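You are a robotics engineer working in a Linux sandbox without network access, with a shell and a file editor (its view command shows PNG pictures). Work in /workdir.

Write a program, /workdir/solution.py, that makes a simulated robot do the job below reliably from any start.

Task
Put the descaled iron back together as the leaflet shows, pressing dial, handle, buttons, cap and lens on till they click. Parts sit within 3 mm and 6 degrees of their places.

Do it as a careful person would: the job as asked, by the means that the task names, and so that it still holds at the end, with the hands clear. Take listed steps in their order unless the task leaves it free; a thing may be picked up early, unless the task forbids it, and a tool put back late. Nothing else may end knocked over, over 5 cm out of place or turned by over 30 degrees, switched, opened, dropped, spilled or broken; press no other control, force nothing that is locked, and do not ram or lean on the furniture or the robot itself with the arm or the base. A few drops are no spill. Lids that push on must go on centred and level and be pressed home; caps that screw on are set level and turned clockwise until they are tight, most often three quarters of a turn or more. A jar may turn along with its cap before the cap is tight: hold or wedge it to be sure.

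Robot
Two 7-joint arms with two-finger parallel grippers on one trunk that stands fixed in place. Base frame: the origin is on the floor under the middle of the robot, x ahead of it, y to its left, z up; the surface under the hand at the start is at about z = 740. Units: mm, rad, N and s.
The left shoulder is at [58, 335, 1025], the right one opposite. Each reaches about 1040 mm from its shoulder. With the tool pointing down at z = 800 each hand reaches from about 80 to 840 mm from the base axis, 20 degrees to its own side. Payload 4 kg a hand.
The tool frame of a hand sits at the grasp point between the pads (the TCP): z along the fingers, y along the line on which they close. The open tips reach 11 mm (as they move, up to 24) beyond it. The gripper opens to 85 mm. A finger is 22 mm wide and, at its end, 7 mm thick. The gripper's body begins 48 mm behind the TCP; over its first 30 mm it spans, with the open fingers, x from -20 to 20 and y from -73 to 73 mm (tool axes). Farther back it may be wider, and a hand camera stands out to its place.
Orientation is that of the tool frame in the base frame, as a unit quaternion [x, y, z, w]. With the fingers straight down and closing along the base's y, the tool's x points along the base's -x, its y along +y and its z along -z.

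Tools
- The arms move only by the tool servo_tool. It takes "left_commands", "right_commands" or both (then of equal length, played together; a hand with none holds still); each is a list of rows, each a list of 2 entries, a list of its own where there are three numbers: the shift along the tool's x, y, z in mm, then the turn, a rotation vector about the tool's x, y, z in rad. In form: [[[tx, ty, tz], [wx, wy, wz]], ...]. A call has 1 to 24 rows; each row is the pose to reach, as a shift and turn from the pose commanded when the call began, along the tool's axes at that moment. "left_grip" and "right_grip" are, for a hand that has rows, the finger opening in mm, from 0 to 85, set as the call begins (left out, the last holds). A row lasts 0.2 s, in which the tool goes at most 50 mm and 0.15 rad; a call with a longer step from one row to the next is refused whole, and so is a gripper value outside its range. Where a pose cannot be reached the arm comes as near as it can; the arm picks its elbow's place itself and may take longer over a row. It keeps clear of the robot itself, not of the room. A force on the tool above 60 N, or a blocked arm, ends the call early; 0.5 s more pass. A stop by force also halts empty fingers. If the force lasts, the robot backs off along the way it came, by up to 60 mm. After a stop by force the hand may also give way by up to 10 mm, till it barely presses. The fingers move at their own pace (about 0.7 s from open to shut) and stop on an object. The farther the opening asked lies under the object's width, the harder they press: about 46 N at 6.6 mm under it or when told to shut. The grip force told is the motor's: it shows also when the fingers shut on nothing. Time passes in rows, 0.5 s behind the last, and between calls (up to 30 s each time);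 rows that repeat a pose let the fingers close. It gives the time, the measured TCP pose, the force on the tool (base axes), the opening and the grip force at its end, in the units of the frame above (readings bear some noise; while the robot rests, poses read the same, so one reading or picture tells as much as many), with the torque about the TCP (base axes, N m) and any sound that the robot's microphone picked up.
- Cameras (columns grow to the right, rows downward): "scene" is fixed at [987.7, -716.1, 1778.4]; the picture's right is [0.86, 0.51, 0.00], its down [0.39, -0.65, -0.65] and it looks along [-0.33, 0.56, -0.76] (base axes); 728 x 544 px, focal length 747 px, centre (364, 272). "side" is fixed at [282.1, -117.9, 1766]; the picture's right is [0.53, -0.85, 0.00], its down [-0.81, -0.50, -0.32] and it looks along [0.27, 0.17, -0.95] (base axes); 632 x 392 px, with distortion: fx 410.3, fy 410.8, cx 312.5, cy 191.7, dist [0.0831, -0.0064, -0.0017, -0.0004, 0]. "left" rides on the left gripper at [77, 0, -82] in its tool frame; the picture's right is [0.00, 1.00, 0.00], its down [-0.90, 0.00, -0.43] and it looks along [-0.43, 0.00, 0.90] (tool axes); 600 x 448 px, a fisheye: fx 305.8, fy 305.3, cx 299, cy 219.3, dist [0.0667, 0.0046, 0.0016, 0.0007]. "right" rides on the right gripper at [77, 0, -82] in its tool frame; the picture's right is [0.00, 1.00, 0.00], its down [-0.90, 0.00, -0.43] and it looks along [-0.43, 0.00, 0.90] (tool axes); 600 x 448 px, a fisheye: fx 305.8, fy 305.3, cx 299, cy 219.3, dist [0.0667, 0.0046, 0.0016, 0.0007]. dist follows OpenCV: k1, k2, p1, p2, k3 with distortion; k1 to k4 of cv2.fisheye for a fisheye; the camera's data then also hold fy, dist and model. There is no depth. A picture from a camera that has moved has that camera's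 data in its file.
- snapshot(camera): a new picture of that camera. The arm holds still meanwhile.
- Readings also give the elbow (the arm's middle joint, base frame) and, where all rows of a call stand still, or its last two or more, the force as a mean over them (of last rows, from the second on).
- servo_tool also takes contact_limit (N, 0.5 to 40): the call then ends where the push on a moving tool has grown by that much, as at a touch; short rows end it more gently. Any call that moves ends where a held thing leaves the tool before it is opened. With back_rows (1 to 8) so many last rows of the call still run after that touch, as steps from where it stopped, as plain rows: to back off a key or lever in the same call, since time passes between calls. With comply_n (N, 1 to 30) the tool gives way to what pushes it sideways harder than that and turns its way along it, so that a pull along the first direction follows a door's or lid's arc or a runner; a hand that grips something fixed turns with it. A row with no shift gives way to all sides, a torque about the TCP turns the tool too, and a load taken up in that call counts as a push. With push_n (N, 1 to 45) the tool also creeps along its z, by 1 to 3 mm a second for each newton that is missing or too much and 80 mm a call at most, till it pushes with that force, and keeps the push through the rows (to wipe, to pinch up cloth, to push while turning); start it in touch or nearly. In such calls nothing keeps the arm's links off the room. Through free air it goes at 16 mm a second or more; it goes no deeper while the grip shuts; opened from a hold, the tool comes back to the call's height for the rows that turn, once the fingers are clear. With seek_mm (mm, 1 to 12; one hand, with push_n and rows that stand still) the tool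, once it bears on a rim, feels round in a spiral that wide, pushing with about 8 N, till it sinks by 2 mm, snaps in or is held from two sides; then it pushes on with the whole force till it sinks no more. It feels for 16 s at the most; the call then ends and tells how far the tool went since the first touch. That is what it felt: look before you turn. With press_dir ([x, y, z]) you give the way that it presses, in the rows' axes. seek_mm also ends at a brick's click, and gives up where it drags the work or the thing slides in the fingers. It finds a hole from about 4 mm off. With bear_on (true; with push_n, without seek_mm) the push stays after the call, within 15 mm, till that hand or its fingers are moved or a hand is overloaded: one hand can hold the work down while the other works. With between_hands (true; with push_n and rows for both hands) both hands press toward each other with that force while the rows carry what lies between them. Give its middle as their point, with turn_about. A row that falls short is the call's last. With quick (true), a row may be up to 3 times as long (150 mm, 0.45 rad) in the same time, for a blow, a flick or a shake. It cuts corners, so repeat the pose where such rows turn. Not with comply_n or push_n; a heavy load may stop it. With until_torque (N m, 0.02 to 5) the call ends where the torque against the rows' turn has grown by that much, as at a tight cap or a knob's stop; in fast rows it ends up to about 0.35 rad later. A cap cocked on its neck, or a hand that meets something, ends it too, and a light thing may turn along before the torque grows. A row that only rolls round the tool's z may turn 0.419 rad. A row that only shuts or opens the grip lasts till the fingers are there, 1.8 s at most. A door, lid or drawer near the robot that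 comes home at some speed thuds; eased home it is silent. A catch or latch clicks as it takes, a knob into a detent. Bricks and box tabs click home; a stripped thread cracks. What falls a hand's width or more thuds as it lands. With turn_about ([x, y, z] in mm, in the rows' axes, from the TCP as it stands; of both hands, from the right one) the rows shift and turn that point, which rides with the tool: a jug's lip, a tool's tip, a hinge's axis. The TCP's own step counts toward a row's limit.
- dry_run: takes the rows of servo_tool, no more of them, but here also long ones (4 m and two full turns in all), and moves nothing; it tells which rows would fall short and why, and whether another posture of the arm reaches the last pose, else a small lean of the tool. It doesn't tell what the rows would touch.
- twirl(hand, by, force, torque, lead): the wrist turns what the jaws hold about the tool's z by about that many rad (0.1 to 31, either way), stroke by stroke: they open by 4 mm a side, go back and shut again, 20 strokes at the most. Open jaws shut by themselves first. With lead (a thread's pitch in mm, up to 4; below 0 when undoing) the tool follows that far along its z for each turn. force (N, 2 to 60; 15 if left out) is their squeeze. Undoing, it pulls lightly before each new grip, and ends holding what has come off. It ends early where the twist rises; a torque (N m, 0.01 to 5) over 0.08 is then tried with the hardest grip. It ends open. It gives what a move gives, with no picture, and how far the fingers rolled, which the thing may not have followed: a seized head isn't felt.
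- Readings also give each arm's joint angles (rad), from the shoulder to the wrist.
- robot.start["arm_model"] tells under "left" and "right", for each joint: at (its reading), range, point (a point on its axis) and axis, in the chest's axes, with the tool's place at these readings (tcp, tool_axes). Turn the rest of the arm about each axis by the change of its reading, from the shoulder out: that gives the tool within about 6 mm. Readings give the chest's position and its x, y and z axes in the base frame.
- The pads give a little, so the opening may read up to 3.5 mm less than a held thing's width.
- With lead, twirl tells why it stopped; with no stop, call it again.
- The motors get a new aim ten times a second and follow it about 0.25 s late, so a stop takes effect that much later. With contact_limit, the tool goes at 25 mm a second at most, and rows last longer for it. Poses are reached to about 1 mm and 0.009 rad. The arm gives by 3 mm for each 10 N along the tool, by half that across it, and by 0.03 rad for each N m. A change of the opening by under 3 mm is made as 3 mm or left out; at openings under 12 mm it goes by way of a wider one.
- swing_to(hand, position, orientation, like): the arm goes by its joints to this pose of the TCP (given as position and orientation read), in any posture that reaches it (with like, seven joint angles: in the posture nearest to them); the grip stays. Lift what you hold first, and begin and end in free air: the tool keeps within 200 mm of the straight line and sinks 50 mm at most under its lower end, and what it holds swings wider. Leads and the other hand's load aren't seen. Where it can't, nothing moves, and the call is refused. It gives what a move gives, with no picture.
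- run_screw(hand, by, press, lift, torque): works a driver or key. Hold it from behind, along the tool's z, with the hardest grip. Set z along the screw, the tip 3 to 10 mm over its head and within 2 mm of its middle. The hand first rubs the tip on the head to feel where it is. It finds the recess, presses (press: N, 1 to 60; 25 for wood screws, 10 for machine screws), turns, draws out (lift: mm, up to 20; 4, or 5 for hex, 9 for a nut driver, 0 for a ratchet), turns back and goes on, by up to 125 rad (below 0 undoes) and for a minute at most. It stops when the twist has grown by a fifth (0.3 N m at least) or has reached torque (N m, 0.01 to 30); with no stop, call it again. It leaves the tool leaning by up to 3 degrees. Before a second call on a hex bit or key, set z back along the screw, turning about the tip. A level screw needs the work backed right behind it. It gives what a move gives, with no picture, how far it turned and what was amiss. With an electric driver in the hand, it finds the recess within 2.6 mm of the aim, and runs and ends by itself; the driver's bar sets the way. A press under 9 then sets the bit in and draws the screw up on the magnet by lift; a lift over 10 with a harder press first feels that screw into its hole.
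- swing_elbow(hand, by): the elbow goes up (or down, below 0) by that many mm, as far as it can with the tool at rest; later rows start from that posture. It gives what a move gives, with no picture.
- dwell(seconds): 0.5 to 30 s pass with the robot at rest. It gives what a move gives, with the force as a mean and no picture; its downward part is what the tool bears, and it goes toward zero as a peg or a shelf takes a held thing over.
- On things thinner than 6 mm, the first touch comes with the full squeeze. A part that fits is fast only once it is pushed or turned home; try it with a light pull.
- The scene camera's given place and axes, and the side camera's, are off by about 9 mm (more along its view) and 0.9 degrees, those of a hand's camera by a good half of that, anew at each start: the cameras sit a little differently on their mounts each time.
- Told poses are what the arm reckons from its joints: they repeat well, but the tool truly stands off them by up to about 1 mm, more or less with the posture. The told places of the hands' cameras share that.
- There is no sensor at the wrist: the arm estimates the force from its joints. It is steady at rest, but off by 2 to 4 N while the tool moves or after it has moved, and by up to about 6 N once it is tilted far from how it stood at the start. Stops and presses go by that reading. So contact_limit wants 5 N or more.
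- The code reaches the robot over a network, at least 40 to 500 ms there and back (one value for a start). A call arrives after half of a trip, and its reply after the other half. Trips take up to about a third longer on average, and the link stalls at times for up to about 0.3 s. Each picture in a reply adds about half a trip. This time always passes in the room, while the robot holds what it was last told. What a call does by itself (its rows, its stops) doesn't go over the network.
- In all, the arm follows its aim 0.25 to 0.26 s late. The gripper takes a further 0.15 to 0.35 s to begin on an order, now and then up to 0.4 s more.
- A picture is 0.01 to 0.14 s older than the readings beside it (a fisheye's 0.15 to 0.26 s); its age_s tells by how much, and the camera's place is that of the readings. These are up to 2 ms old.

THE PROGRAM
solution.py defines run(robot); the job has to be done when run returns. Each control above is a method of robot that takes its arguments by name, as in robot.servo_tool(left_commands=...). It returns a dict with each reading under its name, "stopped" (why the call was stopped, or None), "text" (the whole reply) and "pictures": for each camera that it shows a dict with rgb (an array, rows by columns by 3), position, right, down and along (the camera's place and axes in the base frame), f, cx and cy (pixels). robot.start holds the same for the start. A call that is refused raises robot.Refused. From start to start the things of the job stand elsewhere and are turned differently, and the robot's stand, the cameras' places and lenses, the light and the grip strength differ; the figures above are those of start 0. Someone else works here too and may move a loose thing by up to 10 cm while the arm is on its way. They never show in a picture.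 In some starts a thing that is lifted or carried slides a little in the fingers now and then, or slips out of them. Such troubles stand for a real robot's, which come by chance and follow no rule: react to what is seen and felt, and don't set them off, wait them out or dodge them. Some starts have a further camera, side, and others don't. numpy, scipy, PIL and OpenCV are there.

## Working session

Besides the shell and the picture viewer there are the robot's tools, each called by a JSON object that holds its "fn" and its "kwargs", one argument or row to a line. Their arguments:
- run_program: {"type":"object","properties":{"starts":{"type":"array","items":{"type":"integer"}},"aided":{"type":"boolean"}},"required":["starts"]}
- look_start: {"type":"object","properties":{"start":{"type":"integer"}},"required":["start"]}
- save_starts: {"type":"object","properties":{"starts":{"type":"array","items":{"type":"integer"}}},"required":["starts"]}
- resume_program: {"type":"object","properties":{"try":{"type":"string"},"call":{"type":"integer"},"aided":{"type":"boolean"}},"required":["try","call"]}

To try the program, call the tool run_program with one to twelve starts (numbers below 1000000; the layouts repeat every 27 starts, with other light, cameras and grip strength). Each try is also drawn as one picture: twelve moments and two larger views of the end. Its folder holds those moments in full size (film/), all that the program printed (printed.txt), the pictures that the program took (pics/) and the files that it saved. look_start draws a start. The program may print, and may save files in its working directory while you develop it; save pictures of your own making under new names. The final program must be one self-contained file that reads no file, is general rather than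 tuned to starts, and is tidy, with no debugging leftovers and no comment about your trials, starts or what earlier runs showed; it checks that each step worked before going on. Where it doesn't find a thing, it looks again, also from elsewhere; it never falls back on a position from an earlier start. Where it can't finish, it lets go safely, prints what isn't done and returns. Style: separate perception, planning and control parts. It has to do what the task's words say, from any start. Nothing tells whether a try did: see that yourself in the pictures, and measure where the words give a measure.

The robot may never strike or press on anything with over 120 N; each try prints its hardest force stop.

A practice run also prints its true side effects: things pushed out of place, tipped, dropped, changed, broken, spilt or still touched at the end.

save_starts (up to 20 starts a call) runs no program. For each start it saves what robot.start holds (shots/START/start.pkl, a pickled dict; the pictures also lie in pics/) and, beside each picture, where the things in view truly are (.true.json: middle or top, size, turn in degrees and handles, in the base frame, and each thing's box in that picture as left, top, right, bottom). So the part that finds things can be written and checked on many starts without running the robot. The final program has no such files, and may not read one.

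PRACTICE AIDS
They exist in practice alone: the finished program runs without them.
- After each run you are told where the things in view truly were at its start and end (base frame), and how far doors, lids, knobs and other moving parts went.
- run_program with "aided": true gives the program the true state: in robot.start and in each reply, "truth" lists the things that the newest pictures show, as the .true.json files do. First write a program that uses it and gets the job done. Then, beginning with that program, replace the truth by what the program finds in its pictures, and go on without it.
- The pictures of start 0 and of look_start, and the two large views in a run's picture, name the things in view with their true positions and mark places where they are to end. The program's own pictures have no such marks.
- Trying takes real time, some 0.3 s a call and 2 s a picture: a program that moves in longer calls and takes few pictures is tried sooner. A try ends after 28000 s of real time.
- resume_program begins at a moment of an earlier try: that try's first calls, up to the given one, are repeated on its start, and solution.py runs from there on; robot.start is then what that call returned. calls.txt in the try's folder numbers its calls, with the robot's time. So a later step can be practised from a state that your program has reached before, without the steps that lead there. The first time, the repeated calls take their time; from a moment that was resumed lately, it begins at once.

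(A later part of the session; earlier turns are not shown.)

```bash
cd /workdir && cat src/20_parts.py src/45_grasps.py src/40_reach.py
```

```text
# ======================================================================================
# The parts and the gripper
# ======================================================================================

TABLE = 740.0
QUARTER = np.pi / 2
ONE_WAY, TWO_WAYS, ANY_WAY = 1, 2, 24

# A thing's colour against the table's (brightness, red over green, green over blue, as logarithms), how far
# that varies, and the height at which its outline shows best.
Look = namedtuple("Look", "tint spread height")

# A way to hold a part: where along its x, the yaw of the tool, the width between the pads, the finger tips'
# heights over its foot, and how far off the pads' middle it may sit.
Grip = namedtuple("Grip", "x yaw width tips slides", defaults=[(0,)])

# A spot at which the finger tips press a part home: where along its x, how high it is, its radius, the opening,
# and how much the push slants along its x.
Push = namedtuple("Push", "x top radius width slant", defaults=[0, 0])

# turns: its equivalent yaws. rims: the heights over its seat at which it meets a guide, first the one on which it
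# lands when off centre. early: how far above its seat the fingers may let go.
Kind = namedtuple("Kind", "name shape look turns grips pushes rims early clicks", defaults=[ONE_WAY, (), (), (), 0, False])


def post(diameter, bottom, top, x=0.0, y=0.0):
    return Solid(circle(diameter, x, y, 24 if diameter < 12 else 48), bottom, top)


def soleplate_shape():
    solids = [Solid(bow(-113.3, 115.2, 112.5, 2.75, 5.1), 0, 4.1), Solid(bow(-109.3, 109.8, 102.3, 2.75, 5.1), 4.1, 16)]
    pins = [post(6.1, 16, 43, x, y) for x, y in ((-91.8, 16), (-91.8, -16), (6.3, 0))]
    return Shape(solids + pins, [rim(circle(16.7, 48.2), 16), rim(slab(-58.7, -21.4, 27.2), 16)])


def skirt_shape():
    holes = [circle(7, -90, 16), circle(7, -90, -16), circle(7, 8.1), circle(17, 50.1), slab(-57.2, -18.8, 28.6)]
    body = Solid(bow(-110.9, 113.1, 110.2, 2.75, 5.7), 0, 16, bow(-108.1, 111.7, 104.3, 2.75, 5.7))
    return Shape([body], [rim(hole, 16) for hole in holes])


def tank_shape():
    solids = [Solid(bow(-160.9, 58.6, 96.8, 2.75, 4.5, -50), 0, 14), Solid(bow(-160.9, 52.4, 90.6, 2.75, 3.6, -47.5), 14, 24.2),
              Solid(mirrored([(21.3, 15), (-0.1, 24.1), (-50.1, 24.1)], 5.5), 24.2, 54), post(13.2, 24.2, 32, 36.4)]
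    holes = [circle(13.5, -23.9, 12.5), circle(13.5, -23.9, -12.5), circle(8.8, 6.2)]
    return Shape(solids, [rim(hole, 54) for hole in holes] + [rim(circle(8.6, 36.4), 32)])


def heel_shape():
    return Shape([Solid(slab(-19, 19, 96, 7), 0, 14.5), Solid(slab(-17.5, 17.5, 95.5, 5), 14.5, 34, slab(-16.3, 16.3, 47.8, 1)),
                  Solid(slab(-16, 16, 43.8, 1), 34, 54), Solid(slab(-7.4, 7.4, 20, 0.5), 54, 65)])


def handle_shape():
    outlines = [mirrored([(-47.7, 14), (-56.7, 22.8), (-85.8, 22.8)], 7), slab(-54.7, 16.1, 28.1),
                mirrored([(86.2, 15), (65.4, 24), (18.1, 24), (10.1, 14)], 7)]
    solids = [Solid(outline, bottom, top) for outline in outlines for bottom, top in ((0, 13.8), (13.8, 24.1))]
    holes = [circle(9.2, 41, 12.5), circle(9.2, 41, -12.5), circle(17.2, 71.1)]
    return Shape(solids + [post(6.1, 24.1, 29.5, -69)], [rim(hole, 24.1) for hole in holes])


def thermostat_shape():
    blocks = [Solid(slab(-18.1, 18.1, 26.1, 3), 0, 13.1), Solid(slab(-16, 16, 20, 2.2), 13.1, 20)]
    return Shape(blocks + [post(12.1, 20, 27), post(6, 27, 37)])


def rod_shape():
    return Shape([post(4, 0, 16), post(7.2, 16, 60), post(15.7, 60, 98.2), Solid(circle(15.7, sides=48), 98.2, 100, circle(12.2, sides=48))])


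def rack_shape():
    """The rack, with its origin under the rod."""
    blocks = [Solid(slab(x - 15, x + 15, 30, 3), 6, top) for x, top in ((-151, 22), (-101, 22), (-51, 22), (0, 40))]
    return Shape([Solid(slab(-171, 19, 40, 3), 0, 6)] + blocks)


def leaflet_shape():
    """The leaning sheet on its stand; its origin lies under a strip along the lower edge."""
    return Shape([Solid(slab(-15, 15, 420), 0, 0.5, drawn=False), Solid(slab(-15, -13, 420), 0, 262, slab(142, 144, 420)),
                  Solid(slab(-12, 190, 418), 0, 240, slab(132, 190, 418), drawn=False)], spacing=8)


@lru_cache(None)
def gripper_at(width):
    """The palm and the fingers at this opening, in the tool frame."""
    tip, half = tip_reach(width), width / 2

    def band(x, inner, outer, side):
        return slab(-x, x, outer - inner) + (0, side * (inner + outer) / 2)

    solids = [Solid(slab(-38, 38, 84), -130, -74)]
    for side in (1, -1):
        solids += [Solid(band(11, half, half + 6.5, side), tip - 38, tip),
                   Solid(band(7.5, half + 6, half + 14, side), tip - 40, tip - 5, band(7.5, half + 6, half + 12.5, side)),
                   Solid(band(17, half + 1, half + 14, side), tip - 46, tip - 39),
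                   Solid(band(20, 5, 68, side), -90, tip - 46, band(17, half + 1, half + 29, side))]
    return Shape(solids, spacing=3.0)


def tip_reach(width):
    """How far the finger tips reach beyond the TCP at this opening."""
    return np.sqrt(57.5 ** 2 - (width / 2 - 5.7) ** 2) - 34.2


def grey(brightness, spread, height):
    return Look((brightness, -0.18, -0.29), (spread, 0.07, 0.08), height)


BUILT_UP = Look((0, -0.3, -0.31), (0.5, 0.45, 0.1), 26)
CAMERA_AND_WRIST = Shape([Solid(slab(38, 112, 50), -135, -70), post(96, -310, -130)], spacing=12)
LEAFLET = Kind("leaflet", leaflet_shape(), grey(0.35, 0.3, 0))
RACK = Kind("rack", rack_shape(), Look((-0.65, 0.05, -0.05), (0.35, 0.12, 0.14), 15))
SOLEPLATE = Kind("soleplate", soleplate_shape(), grey(0.2, 0.17, 12), ONE_WAY, [Grip(-91.8, yaw, 38, (34,)) for yaw in (0, np.pi)])
THERMOSTAT = Kind("thermostat", thermostat_shape(), Look((-0.05, 0.03, 0.45), (0.35, 0.15, 0.25), 19), TWO_WAYS,
                  [Grip(0, 0, 26, (8, 5.5)), Grip(0, QUARTER, 36, (8, 5.5))], [Push(0, 38, 3)], (8,), early=2)
SEAL = Kind("seal", Shape([post(15.8, 0, 30.4)], [rim(circle(5.9), 31.8)]), Look((-0.3, 0.65, -0.05), (0.3, 0.25, 0.15), 24),
            ANY_WAY, [Grip(0, 0, 16, (14,))], [Push(0, 32, 8)], (8,))
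SKIRT = Kind("skirt", skirt_shape(), grey(-0.3, 0.22, 12), ONE_WAY, [Grip(-83.2, yaw, 52, (7,)) for yaw in (QUARTER, -QUARTER)],
             [Push(-5, 16, 11, 60)], (28, 23.7, 12), early=12)
TANK = Kind("tank", tank_shape(), Look((-0.15, -1.0, -0.35), (0.35, 0.35, 0.12), 24), ONE_WAY,
            [Grip(-14, yaw, 48, (32,)) for yaw in (0, np.pi)] + [Grip(-14.4, yaw, 71.4, (37,)) for yaw in (QUARTER, -QUARTER)],
            [Push(-8, 54, 11)], (12, 7.7))
HEEL = Kind("heel rest", heel_shape(), grey(0.3, 0.3, 28), ONE_WAY,
            [Grip(0, k * QUARTER, (44, 32)[k % 2], (38,)) for k in range(4)], [Push(0, 65, 8)], (12,))
DIAL = Kind("dial", Shape([post(52.5, 0, 14.6)], roughness=0.8), Look((0.2, -0.16, 0.25), (0.25, 0.07, 0.2), 12), ANY_WAY,
            [Grip(0, 0, 53, (2,))], [Push(0, 15, 11)], (10,), clicks=True)
PUMP = Kind("pump", Shape([post(12.6, 1, 29.7), post(7.4, 29.7, 61)]), grey(0.3, 0.3, 25), ANY_WAY,
            [Grip(0, 0, 8, (38,))], [Push(0, 62, 4)], (30,))
HANDLE = Kind("handle", handle_shape(), grey(-0.2, 0.22, 20), ONE_WAY, [Grip(-4, yaw, 28, (4,)) for yaw in (0, np.pi)],
              [Push(x, 24, 11, slant=-0.2) for x in (-42, -54, -30)], (32, 11), clicks=True)
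BUTTON = Kind("button", Shape([post(17.6, 0, 13.9)]), Look((-0.1, -0.55, -0.72), (0.35, 0.2, 0.22), 11), ANY_WAY,
              [Grip(0, 0, 18, (2,), (0, 3, -3))], [Push(0, 15, 9)], (8,), clicks=True)
ROD = Kind("rod", rod_shape(), Look((-0.1, -0.6, 0.16), (0.4, 0.2, 0.17), 85),
           ANY_WAY, [Grip(0, 0, 16, (84,))], [Push(0, 100, 8)], (56, 80, 40, 20, 10), early=8)
LENS = Kind("lens", Shape([post(15.7, 0, 12.8)]), Look((0, 0.2, 0.55), (0.3, 0.2, 0.35), 9), ANY_WAY,
            [Grip(0, 0, 16, (2,))], [Push(0, 14, 8)], (5,), clicks=True)
CAP = Kind("cap", Shape([post(20.8, 0, 15.5)], roughness=0.8), grey(0.35, 0.2, 13), ANY_WAY,
           [Grip(0, 0, 21, (2,), (0, 4, -4, 7.5, -7.5))], [Push(0, 16, 10)], (8,), clicks=True)

# The leaflet's steps: the part, the part that locates it, and its seat in that one's frame.
STEPS = [(THERMOSTAT, SOLEPLATE, (-40, 0, 8)), (SEAL, SOLEPLATE, (48.2, 0, 8)), (SKIRT, SOLEPLATE, (-1.85, 0, 16)),
         (TANK, SOLEPLATE, (42, 0, 32)), (HEEL, SOLEPLATE, (-91.8, 0, 32)), (DIAL, THERMOSTAT, (0, 0, 27)),
         (PUMP, TANK, (-23.9, 12.5, 24)), (PUMP, TANK, (-23.9, -12.5, 24)), (HANDLE, SOLEPLATE, (-22.9, 0, 86)),
         (BUTTON, HANDLE, (41, 12.5, 24)), (BUTTON, HANDLE, (41, -12.5, 24)), (ROD, HANDLE, (71.1, 0, -56)),
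         (LENS, HANDLE, (-69, 0, 24)), (CAP, TANK, (36.4, 0, 24.2))]

# Where pumps and rod stand in the rack, and the heights at which the rod meets the rim of its hole.
RACKED = [(PUMP, (-101, 0, 6)), (PUMP, (-51, 0, 6)), (ROD, (0, 0, 6))]
RACK_RIMS = (34, 18)


# ======================================================================================
# Planning: where and how to hold and to press
# ======================================================================================

TILTS = np.radians([0, -7, 7, -14, 14, -21, 21, -28, 28, -35, 35, -42])
OPEN_BY, LET_GO_BY = 14, 5
LIFT = 45
AWKWARD = 60

# Where a part is to go: its pose, the height over it from which it has to go straight down, and how early the
# fingers may let go.
Goal = namedtuple("Goal", "pose lift early", defaults=[LIFT, 0])

# One part's way to a goal: the tool's pose in the part's frame, and which of its equivalent turns is meant where.
Transfer = namedtuple("Transfer", "cost hand width grasp source_turn goal_turn early")


def posture_cost(hand, tool):
    angles = joint_angles(hand, tool)
    if angles is None or abs(angles[6]) > 2.8 or angles[5] > 1.95 or angles[3] > 2.45 or SIDE[hand] * tool[1, 3] < -260:
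        return np.inf
    stretch = np.linalg.norm(wrist_offset(hand, tool))
    return (max(stretch - 660, 0) / 20) ** 2 + 30 * max(abs(angles[6]) - 2.2, 0) ** 2 + 0.05 * angles[6] ** 2


def crowding_cost(tool, width, obstacles):
    """Grows as the hand comes near things, and is infinite where it would touch one."""
    gripper, cost = gripper_at(round(width)), 0.0
    points = apply(tool, np.vstack([gripper.points[::2], CAMERA_AND_WRIST.points]))
    for body in obstacles:
        shape, pose, doubt = body.kind.shape, body.world(), 10 * (body.kind is LEAFLET)
        local = apply(inverse(pose), points)
        local = local[((local > shape.corners.min(0) - 8 - doubt) & (local < shape.corners.max(0) + 8 + doubt)).all(1)]
        if len(local):
            gap = min(shape.distance(local).min(), gripper.distance(apply(inverse(tool) @ pose, shape.points[::3])).min()) - doubt
            if gap < 0.5:
                return np.inf
            cost += max(8 / gap - 1, 0) + max(6 - gap, 0)
    return cost


def cheapest_turn(hand, goal, turns, grasp, width, obstacles, like=None):
    """Of a goal's equivalent turns, the one best suited to the grasp: (cost, turn, how early to let go)."""
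    options = []
    for turn in (level(0, 0, 0, 2 * np.pi * k / turns) for k in range(turns)):
        tool = goal.pose @ turn @ grasp
        swing = 0 if like is None else np.linalg.norm(untwist(inverse(like) @ tool)[3:])
        options.append((posture_cost(hand, shifted(tool, z=goal.lift)) + swing, turn, tool))
    best = (np.inf, None, 0)
    for cost, turn, tool in sorted(options, key=lambda option: option[0]):
        for height in range(0, goal.early + 1, 2):
            if cost + height < best[0] and posture_cost(hand, tool) < np.inf:
                total = cost + height + crowding_cost(shifted(tool, z=height), width, obstacles)
                best = (total, turn, height) if total < best[0] else best
    return best


def grasps(kind):
    """Every way to hold the part, as (cost, width, tool pose in the part's frame), cheapest first."""
    ways = []
    for grip in kind.grips:
        for tilt, slide, (rank, tips) in product(TILTS, grip.slides, enumerate(grip.tips)):
            height = tips + 7 * np.cos(tilt) + 11 * abs(np.sin(tilt)) - slide * np.sin(tilt)
            pads = frame((grip.x, 0, height), pointing_down(grip.yaw, tilt))
            cost = (np.degrees(tilt) + 3) ** 2 / 100 + abs(slide) / 2 + 3 * rank
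            ways.append((cost, grip.width, pads @ frame((-slide, 0, 7 - tip_reach(grip.width)))))
    return sorted(ways, key=lambda way: way[0])


def plan_transfer(kind, source, goal, obstacles):
    """The best way for one hand to take a part from the source to the goal, or None."""
    best = Transfer(np.inf, *[None] * 6)
    for (cost, width, grasp), hand in product(grasps(kind), HANDS):
        if cost >= best.cost:
            break
        taking = cheapest_turn(hand, Goal(source), kind.turns, grasp, min(width + OPEN_BY, 85), obstacles)
        if cost + taking[0] < best.cost:
            placing = cheapest_turn(hand, goal, kind.turns, grasp, width + LET_GO_BY, obstacles)
            if cost + taking[0] + placing[0] < best.cost:
                best = Transfer(cost + taking[0] + placing[0], hand, width, grasp, taking[1], *placing[1:])
    return best if best.hand else None


def plan_relay(kind, source, goal, stands, obstacles):
    """A first transfer, and the stand on the table at which it ends, from where the goal is in easy reach."""
    for stop in stands[:160]:
        second = plan_transfer(kind, stop, goal, obstacles)
        first = second and second.cost < AWKWARD and plan_transfer(kind, source, Goal(stop), obstacles)
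        if first and first.cost < AWKWARD:
            return first, stop
    return None, None


def can_reach(kind, goal, obstacles):
    """Whether a hand can put the part at the goal, and one can press it there."""
    placing = (cheapest_turn(hand, goal, kind.turns, grasp, width + LET_GO_BY, obstacles)[0]
               for (_, width, grasp), hand in product(grasps(kind), HANDS))
    return any(cost < np.inf for cost in placing) and plan_push(kind, goal.pose, kind.pushes[0], obstacles) is not None


def nearer_stands(pose):
    """Other places and turns for the iron, toward the robot, the closest first."""
    moves = product(range(0, -101, -20), range(-80, 81, 40), np.radians([0, -20, 20, -40, 40, -70, 70]))
    moves = sorted(moves, key=lambda move: np.hypot(*move[:2]) + 100 * abs(move[2]))
    return [shifted(pose @ level(0, 0, 0, turn), x, y) for x, y, turn in moves[1:]]


def plan_slide(part, stand, obstacles):
    """The way to hold a part of the iron so as to slide the iron to that stand, or None."""
    iron = part.chain()[-1]
    way = between(iron.pose, stand, 6)
    swept = np.vstack([apply(pose, iron.kind.shape.points[::4]) for pose in way])
    if clearance(swept, [body for body in obstacles if iron not in body.chain()]) < 8:
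        return None
    for (cost, width, grasp), hand in product(grasps(part.kind), HANDS):
        taking, turn, _ = cheapest_turn(hand, Goal(part.world()), part.kind.turns, grasp, width + OPEN_BY, obstacles)
        if taking < AWKWARD:
            hold = shifted(inverse(iron.pose) @ part.world() @ turn @ grasp, z=LIFT)
            if all(posture_cost(hand, pose @ hold) < AWKWARD for pose in way):
                return Transfer(cost + taking, hand, width, grasp, turn, turn, 0)
    return None


def plan_push(kind, pose, push, obstacles, preferred=HANDS[0], present=None):
    """The hand, and its pose in the part's frame, with which the finger tips just touch the spot; or None.

    On a broad top the tips lean a little, so that their low edge bears on the very spot."""
    spot, best, broad = frame((push.x, 0, 0)), (np.inf, None), push.radius > 5
    goal = Goal(pose @ spot, 25 + kind.early)
    obstacles = obstacles + [Body(kind, shifted(pose, z=-3))]
    for aside, hand, tilt in product((0, 4, -4) if broad else (0,), (preferred, *HANDS), TILTS):
        cost = (abs(np.degrees(tilt)) - 7 * broad) ** 2 / 40 + 4 * (hand != preferred) + abs(aside)
        if cost < best[0]:
            edge = 11 * np.sign(tilt) * broad
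            top = push.top + (0 if edge else push.radius * abs(np.tan(tilt)))
            grasp = frame((0, 0, top), pointing_down(0, tilt)) @ frame((-edge, aside, -tip_reach(push.width)))
            extra, turn, _ = cheapest_turn(hand, goal, TWO_WAYS if push.width else ANY_WAY, grasp, push.width, obstacles, present)
            if cost + extra < best[0]:
                best = (cost + extra, (hand, spot @ turn @ grasp))
    return best[1]


def pecks(kind, count):
    """Small shifts and turns, spiralling outward, with which a part feels for its guide."""
    for k in range(count):
        radius, angle = 0.33 * np.sqrt(k), 2.4 * k
        turn = 0 if kind.turns == ANY_WAY else np.sin(1.7 * k) * min(0.004 + 0.0005 * k, 0.012)
        yield level(radius * np.cos(angle), radius * np.sin(angle), 0, turn)


# ======================================================================================
# Planning: the arms' reach and paths
# ======================================================================================

SIDE = {"left": 1.0, "right": -1.0}
SHOULDER = {hand: np.array([58.0, 335.0 * SIDE[hand], 1025.0]) for hand in HANDS}
UPPER_ARM, FOREARM, WRIST_TO_TCP = 420.8, 314.3, 309.5
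MAX_STRETCH = 724.0
TURNING_RADIUS = 520.0
CLEAR_OF_ALL = TABLE + 145


def wrist_offset(hand, tool):
    return tool[:3, 3] - WRIST_TO_TCP * tool[:3, 2] - SHOULDER[hand]


def joint_angles(hand, tool):
    """The joint angles with the elbow up, or None beyond the arm's reach. The right arm mirrors the left."""
    mirror = np.diag([1.0, SIDE[hand], 1.0])
    wrist, axes = mirror @ wrist_offset(hand, tool), mirror @ tool[:3, :3] @ mirror
    stretch = np.linalg.norm(wrist)
    if not 260 < stretch <= MAX_STRETCH + 0.5:
        return None
    along = wrist / stretch
    raised = np.arccos((UPPER_ARM ** 2 + stretch ** 2 - FOREARM ** 2) / (2 * UPPER_ARM * stretch))
    upper = along * np.cos(raised) + unit(UP - along * along[2]) * np.sin(raised)
    angles, link = [], np.eye(3)
    for direction in (upper, (wrist - UPPER_ARM * upper) / FOREARM, axes[:, 2]):
        x, y, z = link.T @ direction
        angles += [np.arctan2(y, x), np.arccos(np.clip(z, -1, 1))]
        link = link @ rot_z(angles[-2]) @ rot_y(angles[-1])
    x, y, _ = link.T @ axes[:, 0]
    return np.array([-angles[0], *angles[1:], np.arctan2(-y, -x)])


def within_reach(hand, tool):
    """The pose, drawn level toward the shoulder as far as needed."""
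    offset = wrist_offset(hand, tool)
    excess = np.hypot(*offset[:2]) - np.sqrt(MAX_STRETCH ** 2 - offset[2] ** 2)
    return shifted(tool, *(-max(excess, 0) * unit(offset[:2])))


def at_height(pose, z):
    return shifted(pose, z=z - pose[2, 3])


def between(start, end, count=None):
    """Poses along the straight line, close enough to be rows of a servo call."""
    step = untwist(inverse(start) @ end)
    count = count or int(max(np.linalg.norm(step[:3]) / 45, np.linalg.norm(step[3:]) / 0.14)) + 1
    return [start @ twist(step * (k + 1) / count) for k in range(count)]


def heading(hand, tool, last_joint):
    """The tool's yaw, counted in such a way that it never jumps while the last joint keeps within its range."""
    offset = wrist_offset(hand, tool)
    about = np.arctan2(offset[1], offset[0]) + SIDE[hand] * (np.pi - last_joint)
    return about + wrap(np.arctan2(-tool[0, 1], tool[1, 1]) - about)


def flight(hand, start, last_joint, goal, cruise):
    """Waypoints up from the start, round the shoulder at the cruising height, and down onto the goal."""
    turn = heading(hand, goal, joint_angles(hand, goal)[6]) - heading(hand, start, last_joint)
    ends = [at_height(pose, max(pose[2, 3], cruise)) for pose in (start, goal)]
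    offsets = [pose[:2, 3] - SHOULDER[hand][:2] for pose in ends]
    polar = np.array([[np.hypot(*offset), np.arctan2(offset[1], offset[0]), pose[2, 3]] for offset, pose in zip(offsets, ends)])
    if abs(turn) > 0.3 or abs(polar[1, 1] - polar[0, 1]) > 0.3:
        polar[:, 0] = np.minimum(polar[:, 0], TURNING_RADIUS)
    tilt = untwist(frame(rotation=(rot_z(turn) @ start[:3, :3]).T @ goal[:3, :3]))
    count = int(max(np.hypot(turn, np.linalg.norm(tilt)) / 0.13, np.linalg.norm((polar[1] - polar[0]) * (1, 560, 1)) / 42)) + 1
    arc = []
    for share in np.linspace(0, 1, count + 1):
        radius, bearing, z = polar[0] + share * (polar[1] - polar[0])
        place = SHOULDER[hand] * (1, 1, 0) + (radius * np.cos(bearing), radius * np.sin(bearing), z)
        arc.append(frame(place, rot_z(share * turn) @ start[:3, :3]) @ twist(share * tilt))
    return [within_reach(hand, pose) for pose in between(start, ends[0]) + arc + [ends[1]] + between(ends[1], goal)]


def route(hand, start, last_joint, goal, load, obstacles):
    """The lowest flight on which the hand and its load (points in the tool frame) pass over the obstacles."""
    points = np.vstack([gripper_at(0).corners, gripper_at(85).corners, CAMERA_AND_WRIST.points, load])
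    hang = -min((points @ pose[2, :3]).min() for pose in (start, goal))
    options = []
    for extra in (0, 50, 100, 150):
        waypoints = flight(hand, start, last_joint, goal, CLEAR_OF_ALL + hang + extra)
        swept = np.vstack([apply(pose, points) for pose in waypoints if pose[2, 3] > CLEAR_OF_ALL + hang - 1])
        options.append((min(clearance(swept, obstacles), 20), waypoints))
    return max(options, key=lambda option: option[0])[1]
```

```bash
cd /workdir && cat src/10_geometry.py src/34_bench.py dev/t_log.py
```

```text
"""Reassembles the cordless steam iron in the order of its leaflet.

Parts: geometry, shapes, perception, planning, control, the job. Units: mm, rad, N.
A pose is a 4x4 matrix; a part's frame has its origin under its foot and x toward the iron's nose.
"""
from collections import namedtuple
from contextlib import suppress
from functools import cached_property, lru_cache
from itertools import product

import cv2
import numpy as np
from scipy.spatial.transform import Rotation

# ======================================================================================
# Geometry
# ======================================================================================

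HANDS = ("left", "right")
UP = np.array([0.0, 0.0, 1.0])


def rot_z(angle):
    c, s = np.cos(angle), np.sin(angle)
    return np.array([[c, -s, 0], [s, c, 0], [0, 0, 1.0]])


def rot_y(angle):
    c, s = np.cos(angle), np.sin(angle)
    return np.array([[c, 0, s], [0, 1.0, 0], [-s, 0, c]])


def frame(position=(0, 0, 0), rotation=np.eye(3)):
    pose = np.eye(4)
    pose[:3, :3], pose[:3, 3] = rotation, position
    return pose


def level(x, y, z, yaw=0.0):
    return frame((x, y, z), rot_z(yaw))


HALF_TURN = level(0, 0, 0, np.pi)


def twist(vector):
    """The pose with the given shift (first three) and rotation vector (last three)."""
    return frame(vector[:3], cv2.Rodrigues(np.array(vector[3:6], float))[0])


def untwist(pose):
    return np.r_[pose[:3, 3], Rotation.from_matrix(pose[:3, :3]).as_rotvec()]


def inverse(pose):
    return frame(-pose[:3, :3].T @ pose[:3, 3], pose[:3, :3].T)


def apply(pose, points):
    return np.asarray(points, float) @ pose[:3, :3].T + pose[:3, 3]


def shifted(pose, x=0.0, y=0.0, z=0.0):
    return frame(pose[:3, 3] + (x, y, z), pose[:3, :3])


def yaw_of(pose):
    return np.arctan2(pose[1, 0], pose[0, 0])


def lean_of(pose):
    return np.arccos(np.clip(pose[2, 2], -1, 1))


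def wrap(angle):
    return (angle + np.pi) % (2 * np.pi) - np.pi


def unit(vectors):
    return vectors / np.maximum(np.linalg.norm(vectors, axis=-1, keepdims=True), 1e-12)


def pointing_down(yaw, tilt=0.0):
    """Tool axes with the fingers down; at yaw 0 the camera is on the -x side and tilt swings the tips to +x."""
    return rot_z(yaw) @ rot_y(-tilt) @ np.diag([-1.0, 1.0, -1.0])


def circle(diameter, x=0.0, y=0.0, sides=24):
    angles = np.arange(sides) * 2 * np.pi / sides
    return np.c_[x + diameter / 2 * np.cos(angles), y + diameter / 2 * np.sin(angles)]


def rounded(corners, radius):
    """The outline with its sharp corners rounded."""
    corners, outline = np.asarray(corners, float), []
    for before, corner, after in zip(np.roll(corners, 1, 0), corners, np.roll(corners, -1, 0)):
        back, ahead = unit(before - corner), unit(after - corner)
        turn = np.pi - np.arccos(np.clip(back @ ahead, -1, 1))
        if turn < 0.6 or radius <= 0:
            outline.append(corner)
            continue
        reach = radius * np.tan(turn / 2)
        centre = corner + unit(back + ahead) * np.hypot(reach, radius)
        start = np.r_[corner + back * reach - centre, 0]
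        outline += [centre + (rot_z(turn * k / 5) @ start)[:2] for k in range(6)]
    return np.array(outline)


def mirrored(half, radius=0.0):
    """An outline from its half at y > 0, given from the nose to the back."""
    other = [(x, -y) for x, y in half[::-1] if y > 0]
    return rounded(list(half) + other, radius)


def slab(back, front, width, radius=0.0):
    return mirrored([(front, width / 2), (back, width / 2)], radius)


def bow(back, nose, width, power, radius, cut=None):
    """The iron's pointed outline, cut off square at x = cut."""
    stations = np.linspace(nose, back if cut is None else cut, 14 if cut is None else 8)
    return mirrored([(x, width / 2 * (1 - ((x - back) / (nose - back)) ** power)) for x in stations], radius)


class Solid:
    """A convex body between two outlines with matching corners."""

    def __init__(self, low, bottom, top, high=None, drawn=True):
        self.low = np.c_[low, np.full(len(low), float(bottom))]
        self.high = np.c_[low if high is None else high, np.full(len(low), float(top))]
        self.drawn = drawn
        low_next, high_next = np.roll(self.low, -1, 0), np.roll(self.high, -1, 0)
        self.sides = unit(np.cross(high_next - self.low, self.high - low_next))
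        self.normals = np.vstack([self.sides, UP, -UP])
        self.corners = np.vstack([self.low, self.high])
        self.offsets = (self.corners @ self.normals.T).max(0)
        self.centre = self.corners.mean(0)
        self.radius = np.linalg.norm(self.corners - self.centre, axis=1).max()

    def distance(self, points):
        """A lower bound of the distance to the body, negative inside it."""
        return (points @ self.normals.T - self.offsets).max(-1)

    def hides(self, points, eye, margin=0.0):
        """Which of the points the body hides from the eye."""
        rays = unit(points - eye)
        near = np.linalg.norm(np.cross(rays, self.centre - eye), axis=1) < self.radius + 2 * margin
        at_point = points[near] @ self.normals.T - self.offsets - margin
        at_eye = eye @ self.normals.T - self.offsets - margin
        crossing = at_point / (at_point - at_eye + 1e-12)
        enter = np.where(at_point > 0, np.where(at_eye < 0, crossing, 2.0), 0.0).max(1)
        leave = np.where((at_point <= 0) & (at_eye > 0), crossing, 1.0).min(1)
        near[near] = enter < leave
        return near

    def edges(self):
        """Start, end and the normals of the two adjoining faces, for every edge."""
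        up = np.tile(UP, (len(self.low), 1))
        return [(self.high, np.roll(self.high, -1, 0), up, self.sides),
                (self.low, np.roll(self.low, -1, 0), -up, self.sides),
                (self.low, self.high, np.roll(self.sides, 1, 0), self.sides)]


def rim(outline, height):
    """The edges of a hole in a level face."""
    start = np.c_[outline, np.full(len(outline), float(height))]
    end = np.roll(start, -1, 0)
    return start, end, np.tile(UP, (len(start), 1)), unit(np.cross(UP, end - start))


class Shape:
    """Solids and holes, with sample points along the edges. The true edges stray from these by the roughness."""

    def __init__(self, solids, rims=(), spacing=2.0, roughness=0.0):
        self.solids, self.roughness = solids, roughness
        groups = [(k, *edge) for k, solid in enumerate(solids) if solid.drawn for edge in solid.edges()]
        groups += [(-1, *edge) for edge in rims]
        rows = []
        for owner, start, end, first, second in groups:
            for a, b, n1, n2 in zip(start, end, first, second):
                count = max(1, round(np.linalg.norm(b - a) / spacing))
                along = (np.arange(count)[:, None] + 0.5) / count
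                rows.append(np.c_[a + along * (b - a), np.tile(np.r_[unit(b - a), n1, n2, owner], (count, 1))])
        rows = np.vstack(rows)
        beside = rows[:, :3] + 0.3 * (rows[:, 9:12] - rows[:, 6:9] * (abs(rows[:, 8:9]) > 0.99))
        for k, solid in enumerate(solids):
            keep = (solid.distance(beside) > 0) | (rows[:, 12] == k) | (rows[:, 12] < 0)
            rows, beside = rows[keep], beside[keep]
        self.points, self.tangents, self.first, self.second = (rows[:, i:i + 3] for i in (0, 3, 6, 9))
        self.owner = rows[:, 12].astype(int)
        self.crease = (self.first * self.second).sum(1) < 0.8
        self.corners = np.vstack([solid.corners for solid in solids])
        self.height = self.corners[:, 2].max()
        self.reach = np.linalg.norm(self.corners[:, :2], axis=1).max()

    def seen_from(self, eye):
        """Indices of the edge samples in sight of the eye (given in the shape's frame)."""
        facing_first = ((eye - self.points) * self.first).sum(1) > 0
        facing_second = ((eye - self.points) * self.second).sum(1) > 0
        outline = facing_first != facing_second
        index = np.flatnonzero(np.where(self.owner < 0, facing_first, outline | (facing_first & self.crease)))
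        lifted = self.points[index] + 0.3 * unit(eye - self.points[index]) + 0.05 * UP
        for k, solid in enumerate(self.solids):
            keep = ~solid.hides(lifted, eye) | (self.owner[index] == k)
            index, lifted = index[keep], lifted[keep]
        return index

    def hides(self, points, eye, margin=0.0):
        return np.any([solid.hides(points, eye, margin) for solid in self.solids], axis=0)

    def distance(self, points):
        return np.min([solid.distance(points) for solid in self.solids], axis=0)


# ======================================================================================
# Perception: what stands where
# ======================================================================================

LANDMARKS = (DIAL, SKIRT, SOLEPLATE, HANDLE)
THE_REST = (LEAFLET, TANK, HEEL, RACK, SEAL, BUTTON, BUTTON, THERMOSTAT, LENS, CAP)

UNDER_THE_HAND = (3, 3, 0.8, 0.002, 0.002, 0.04)
IN_SEAT = (0.4, 0.4, 0.3, 0.002, 0.002, 0.008)
IN_HAND = (2, 0.6, 2, 0.004, 0.04, 0.008)
BEYOND_DOUBT = 0.6
MOVED = 8.0


class Bench:
    """The things on the table, kept up to date from the pictures."""

    def __init__(self, eyes):
        self.eyes, self.table = eyes, np.array([WORK_AREA.mean(0)])
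        self.things = [Body(kind, None) for kind in LANDMARKS + THE_REST]
        self.things += [Body(kind, frame(place), self.first(RACK)) for kind, place in RACKED]

    def first(self, kind):
        return next(thing for thing in self.things if thing.kind is kind)

    def group(self, body):
        """The body and all that it carries."""
        return [body] + [thing for thing in self.things if body in thing.chain()[1:]]

    def placed(self, but=()):
        """The things whose place on the table is known."""
        return [thing for thing in self.things if thing not in but and thing.chain()[-1].pose is not None]

    def shown(self, view, but=()):
        """The things that the view may show: those on the table and that in its own hand."""
        return self.placed(but) + [thing for thing in self.things if thing.chain()[-1] is view.eye.parent and thing not in but]

    def seek(self, body, views, known, area=WORK_AREA):
        """Finds a loose thing anew. The rack is told by the rod that stands in it."""
        group, former = self.group(body), body.pose
        if body.kind is RACK and self.first(ROD) in group:
            rod = Body(ROD, None if former is None else shifted(former, z=6))
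            if not find([rod], views, known, area, TABLE + 6):
                return False
            all_round = [level(*rod.pose[:2, 3], TABLE, yaw) for yaw in np.arange(0, 2 * np.pi, 0.07)]
            return any(find(group, views, known, around(rod.pose, 6), TABLE, guesses) for guesses in ((), all_round))
        found = find(group, views, known, area + [[0, 0], [100 * (body.kind is LEAFLET), 0]])
        if body.kind is LEAFLET and (guesses := [body.pose] * bool(found) + [former] * (former is not None)):
            find_ends(body, guesses, views, known)
            return True
        if found and body.kind is HEEL and former is not None and body.pose[:2, 0] @ former[:2, 0] < 0:
            body.pose = body.pose @ HALF_TURN
        return found

    def take_stock(self, views):
        """Calibrates the cameras and finds every loose thing. Those that it doesn't find are left without a pose."""
        for eye in self.eyes:
            eye.table_tint = measure_table_tint([view for view in views if view.eye is eye])
        loose = {thing: thing.pose for thing in self.things if thing.parent is None}
        for thing in loose:
            thing.pose = None
        for batch, radii in (([thing for thing in loose if thing.kind in LANDMARKS], (14, 14, 8, 4, 2.5)),
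                             ([thing for thing in loose if thing.kind not in LANDMARKS], (4, 2.5))):
            for thing in batch:
                known, thing.pose = self.placed(), loose[thing]
                if not self.seek(thing, views, known):
                    thing.pose = None
            self.adjust(views, {}, radii)
        self.adjust(views, {view: ARM_PLAY for view in views}, (2.5, 1.5, 1.5))
        footprints = [apply(thing.world(), thing.kind.shape.solids[0].low)[:, :2] for thing in self.placed()]
        self.table = cv2.convexHull(np.vstack(footprints + [self.table]).astype(np.float32)).reshape(-1, 2)

    def adjust(self, views, more_play, radii):
        """Fits the things on the table and, while the large ones lie apart, the cameras' mounts with them."""
        things = [thing for thing in self.placed() if thing.kind is not LEAFLET]
        play = {thing: FIXED if thing.parent else play_of(thing, ON_TABLE) for thing in things}
        play |= {eye: MOUNT_PLAY for eye in self.eyes if self.first(SKIRT).parent is None}
        if things:
            fit(views, play | more_play, self.placed(), radii)

    def free_stands(self, part, near):
        """Poses in which the table has room for the part: where it was taken from, then the nearest first."""
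        grid, stands = level_grid(WORK_AREA, TABLE), []
        free = np.zeros(grid.shape[:2], np.uint8)
        paint(free, self.table, WORK_AREA[0], 1)
        for thing in self.placed([part]):
            for solid in thing.kind.shape.solids:
                paint(free, apply(thing.world(), solid.low), WORK_AREA[0], 0)
        for yaw in np.arange(0, 2 * np.pi / part.kind.turns, QUARTER / 2):
            room = cv2.erode(free, np.uint8(stencil(part.kind, yaw) != 0), borderValue=0)
            stands += [level(*spot, yaw) for spot in grid[::15, ::15][room[::15, ::15] > 0]]
        stands.sort(key=lambda stand: np.linalg.norm(stand[:2, 3] - near))
        if part.taken_from is not None and clearance(apply(part.taken_from, part.kind.shape.points), self.placed([part])) > 3:
            stands.insert(0, part.taken_from)
        return stands

    def refit(self, group, views):
        """Fits a thing, and what it carries, to close views; tells how well the last that shows it bears it out."""
        root = group[0]
        root.pose = level(*root.pose[:2, 3], TABLE, yaw_of(root.pose))
        play = {root: play_of(root, UNDER_THE_HAND) * (1, 1, len(views) > 1, 1, 1, 1)}
        for part in group[1:]:
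            part.pose, play[part] = part.seat, play_of(part, IN_SEAT)
        fit(views, play, self.shown(views[-1]), (7, 3, 2, 1.5))
        in_sight = sum(len(outline.points) for outline in outlines(views[-1:], group, self.shown(views[-1])))
        return edge_support(views[-1:] if in_sight > 40 else views, group, self.shown(views[-1]))

    def track(self, body, views):
        """Follows a thing in close views. Tells whether it stands where it was thought to, None if it is lost."""
        group, before = self.group(body.chain()[-1]), body.world()
        support, poses = self.refit(group, views), [part.pose for part in group]
        if support < BEYOND_DOUBT:
            found = self.seek(group[0], views[-1:], self.shown(views[-1], group), around(poses[0], 130))
            if found and self.refit(group, views[-1:]) > support + 0.15:
                return False
            for part, pose in zip(group, poses):
                part.pose = pose
        return np.linalg.norm((body.world() - before)[:2, 3]) < MOVED if support > LEAST_SUPPORT else None

    def take_in_hand(self, part, eye, in_tool):
        """Hangs the part on the tool, by a frame at its foot whose z runs along the camera's line of sight."""
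        sight = in_tool[:3, 3] - eye.pose[:3, 3]
        hold = frame(in_tool[:3, 3], rot_y(np.arctan2(sight[0], sight[2])))
        part.taken_from = part.taken_from if part.parent else part.pose
        part.put(inverse(hold) @ in_tool, Body(None, hold, eye.parent))

    def track_held(self, part, view):
        """Follows the part between the pads, where it may slide. A picture doesn't tell a round part's distance."""
        hold, before, results = part.parent, part.parent.pose, []
        is_round, is_short = part.kind.turns == ANY_WAY, part.kind.shape.height < 35
        play = np.array(IN_HAND) * (1, 1, not is_round, 1, not (is_round and is_short), 1)
        starts = list(product((0, 4, -4), (0,) if is_round else (0, 4, -4), (0, 0.07, -0.07) if play[4] else (0,)))
        for across, along, pitch, radii in [(0, 0, 0, ())] + [(*start, (10, 4)) for start in starts]:
            hold.pose = before @ twist((across, 0, along, 0, pitch, 0))
            fit([view], {hold: play, part: FIXED}, self.placed(), (*radii, 2.5, 1.5, 1.5))
            stayed = np.linalg.norm(hold.pose[:3, 3] - before[:3, 3]) < 1.2
            results.append((edge_support([view], [part], self.placed()) + 0.12 * stayed + 0.02 * (not radii), hold.pose))
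        hold.pose = max(results, key=lambda result: result[0])[1]

import pickle, traceback, time, sys
np.set_printoptions(suppress=True,precision=1,linewidth=200)
LOG=[]; JOB=[None]; OUT=open('log.txt','w'); NCALL=[0]; REF=[0]; CLOCK=[0]
def say(*a): print(*a,file=OUT,flush=True)
_print=print
def print(*a,**k):
    _print(*a,**k)
    if not k: _print('!!! c%d'%NCALL[0],*a,file=OUT,flush=True)
def snap_state(view):
    j=JOB[0]; out=[]
    for b in j.bench.shown(view):
        out.append((b.kind.name,b.world(view),'held' if isinstance(b.chain()[-1],Tool) else 'iron' if b.chain()[-1].kind is SOLEPLATE else 'loose'))
    return out
class Spy:
    def __init__(s,r): s.r=r; s.start=r.start; s.Refused=r.Refused; s.last=r.start
    def __getattr__(s,n):
        def f(**k):
            NCALL[0]+=1; s.last=getattr(s.r,n)(**k); CLOCK[0]=s.last.get('clock',CLOCK[0])
            if n!='servo_tool':
                h=[l for l in s.last['text'].split('\n') if l.startswith('heard')]
                if h or n=='swing_elbow': say('    c%d'%NCALL[0],n,h)
            return s.last
        return f
_view_of=Arm.view_of
def view_of(self,picture):
    v=_view_of(self,picture); v.n=len(LOG); v.truth=self.robot.last.get('truth'); LOG.append(dict(hand=self.hand,picture=picture,width=self.width,truth=v.truth,clock=self.reply['clock'],call=NCALL[0]))
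    if JOB[0] and JOB[0].bench.placed(): keep([v])
    return v
Arm.view_of=view_of
def keep(views):
    for v in views: LOG[v.n].update(state=snap_state(v),mount=v.eye.pose)
_servo=Arm.servo
def servo(self,poses,grip=None,bearing=False,**o):
    w0=self.width; ok=None
    try:
        ok=_servo(self,poses,grip,bearing,**o); return ok
    finally:
        r=self.reply
        extra=[l for l in r['text'].split('\n') if l and not l.startswith(('clock','left_','right_','chest','truth')) and 'allow a turn' not in l]
        extra=['T' if 'as much as was asked' in l else l for l in extra]; F=self.reading('contact_force')
        if bearing or r['stopped'] or extra or not ok or (grip==0 and self.width>1) or (grip is None and abs(w0-self.width)>1) or np.linalg.norm(F)>6:
            say('    c%d'%NCALL[0],self.hand[0],*[v for k,v in o.items()],'w%.1f'%self.width,'miss',self.pose[:3,3]-poses[-1][:3,3],'z%.1f'%(self.pose[2,3]-REF[0]),'F',F.round().astype(int),*(['d',(self.pose[:2,3]-ANCHOR[0][:2,3]),'r',(1e3*Rotation.from_matrix(self.pose[:3,:3]@ANCHOR[0][:3,:3].T).as_rotvec()).round().astype(int)] if ANCHOR else []),'' if ok or r['stopped'] else 'SHORT',' | '.join(extra)[:260])
Arm.servo=servo
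def wrap_method(cls,name,after):
    f=getattr(cls,name)
    def g(self,*a,**k):
        st=after(self,None,*a); r=f(self,*a,**k); after(self,[st,r],*a); return r
    setattr(cls,name,g)
def d6(a,b): return (untwist(inverse(a)@b)*[1,1,1,1e3,1e3,1e3]).round(1)
def a_track(b,st,body,views):
    if st is None: return body.world()
    keep(views[-1:]); g=b.group(body.chain()[-1])
    say('  track',body.kind.name,[v.n for v in views],st[1],d6(st[0],body.world()),'sup%.0f'%(100*edge_support(views[-1:],g,b.shown(views[-1]))))
def a_held(b,st,part,view):
    if st is None: return part.parent.pose
    keep([view]); say('  held',view.n,d6(st[0],part.parent.pose),'sup%.0f'%(100*edge_support([view],[part],b.placed())),'w',LOG[view.n]['width'])
def a_stock(b,st,views):
    if st is None: return time.time()
    keep(views); say('STOCK',[v.n for v in views][::len(views)-1],'%ds'%(time.time()-st[0]),' '.join('%s %s'%(t.kind.name[:4],'MISSING' if t.pose is None else '%d,%d/%d'%(*t.pose[:2,3],np.degrees(yaw_of(t.pose)))) for t in b.things if t.parent is None)); save_log()
def tilt_of(R): return np.degrees(np.arcsin(-R[2,0]))
def a_pick(j,st,part,plan):
    if st is None: REF[0]=0; say('##',part.kind.name,plan.hand,'cost%.0f tilt%.0f early%d'%(plan.cost,tilt_of(plan.grasp),plan.early),'c%d'%NCALL[0],'t%.0f'%CLOCK[0])
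ANCHOR=[]; _bd=Arm.bear_down
def bear_down(self,*a,**k):
    ANCHOR[:]=[self.pose]
    try: return _bd(self,*a,**k)
    finally: ANCHOR.clear()
Arm.bear_down=bear_down
_fd=Arm.feel_down
def feel_down(self,goal,*a,**k): REF[0]=goal[2,3]; return _fd(self,goal,*a,**k)
Arm.feel_down=feel_down
def a_gauge(j,st,arm,place,rim):
    if st is None: return arm.load.parent.pose
    say('  GAUGE',arm.load.kind.name,'%.1f'%d6(st[0],arm.load.parent.pose)[2])
def a_feel(j,st,arm,place,rims,early,count):
    if st is None: return NCALL[0]
    g=place@arm.grasp; o=arm.aim[:3,3]-g[:3,3]; ex=unit(g[:2,0]); ey=g[:2,1]
    say('  FEEL',arm.load.kind.name,st[1],'calls',NCALL[0]-st[0],'gap%.1f'%(arm.pose[2,3]-g[2,3]),'off %.1f %.1f'%(o[:2]@ex,o[:2]@ey),arm.hand)
def a_press(j,st,step,push):
    if st is None: return NCALL[0]
    say('  PRESS',step.kind.name,'x%d'%push.x,'gap%.1f'%st[1],'click',j.has_clicked(step),j.last_hand,'tilt%.0f'%tilt_of(j.arms[j.last_hand].aim),'c%d'%st[0])
def a_slide(j,st,stand):
    if st is None: return j.bench.first(SOLEPLATE).pose
    say('  SLIDE',st[1],d6(st[0],stand))
def a_down(j,st,arm,pose):
    if st is None: say('  SET DOWN',arm.load.kind.name,pose[:2,3])
for c,n,f in ((Bench,'track',a_track),(Bench,'track_held',a_held),(Bench,'take_stock',a_stock),(Job,'take_hold',a_pick),(Job,'slide_iron',a_slide),(Job,'gauge',a_gauge),(Job,'feel_in',a_feel),(Job,'press',a_press),(Job,'set_down',a_down)): wrap_method(c,n,f)
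CK={}; RESUME=None
def save_log(): pickle.dump(LOG,open('log.pkl','wb')); pickle.dump(CK,open('ckpt.pkl','wb'))
def a_ck(j,st,step):
    if st is not None or any(a.load for a in j.arms.values()): return
    T=j.bench.things; ix=lambda b:None if b is None else T.index(b)
    CK[NCALL[0]]=dict(things=[(t.pose,t.seat,ix(t.parent),t.taken_from) for t in T],eyes=[(a.eye.pose,a.eye.table_tint,a.bias.copy(),a.parked) for a in j.arms.values()],
        table=j.bench.table,steps=[(s.seat,ix(s.part),s.inserted,s.done,j.has_clicked(s)) for s in j.steps],first_stand=j.first_stand,last_hand=j.last_hand)
    if not step.inserted: say('STEP',step.kind.name,'c%d'%NCALL[0])
wrap_method(Job,'put_in',a_ck); wrap_method(Job,'press_home',a_ck)
def restore(j,c):
    T=j.bench.things; ob=lambda i:None if i is None else T[i]
    for t,(pose,seat,par,frm) in zip(T,c['things']): t.pose,t.seat,t.parent,t.taken_from=pose,seat,ob(par),frm
    for a,(m,tint,bias,parked) in zip(j.arms.values(),c['eyes']):
        a.eye.pose,a.eye.table_tint,a.parked=m,tint,parked
        if bias is not None: a.bias=bias
        a.aim=a.pose
    j.bench.table,j.first_stand,j.last_hand=c['table'],c['first_stand'],c['last_hand']
    for s,(seat,part,ins,done,ck) in zip(j.steps,c['steps']): s.seat,s.part,s.inserted,s.done,s.clicks_before=seat,ob(part),ins,done,-int(ck and ins)
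    survey=j.survey
    def skip(views): j.survey=survey
    j.survey=skip

_init=Job.__init__
def init(self,r):
    if RESUME:
        r.start=dict(r.start); pics={}
        for h in HANDS: rep=r.snapshot(camera=h); pics[h]=rep['pictures'][h]; r.start.update(rep)
        r.start['pictures']=pics
    _init(self,r); JOB[0]=self
    if RESUME: restore(self,RESUME)
Job.__init__=init
_run=run
def run(robot):
    try: _run(Spy(robot))
    except Exception:
        say(traceback.format_exc()); print(traceback.format_exc().splitlines()[-1][:200])
    import resource; u=resource.getrusage(0); say('END c%d t%d cpu%d rss%d'%(NCALL[0],CLOCK[0],u.ru_utime,u.ru_maxrss/1000)); save_log()
```

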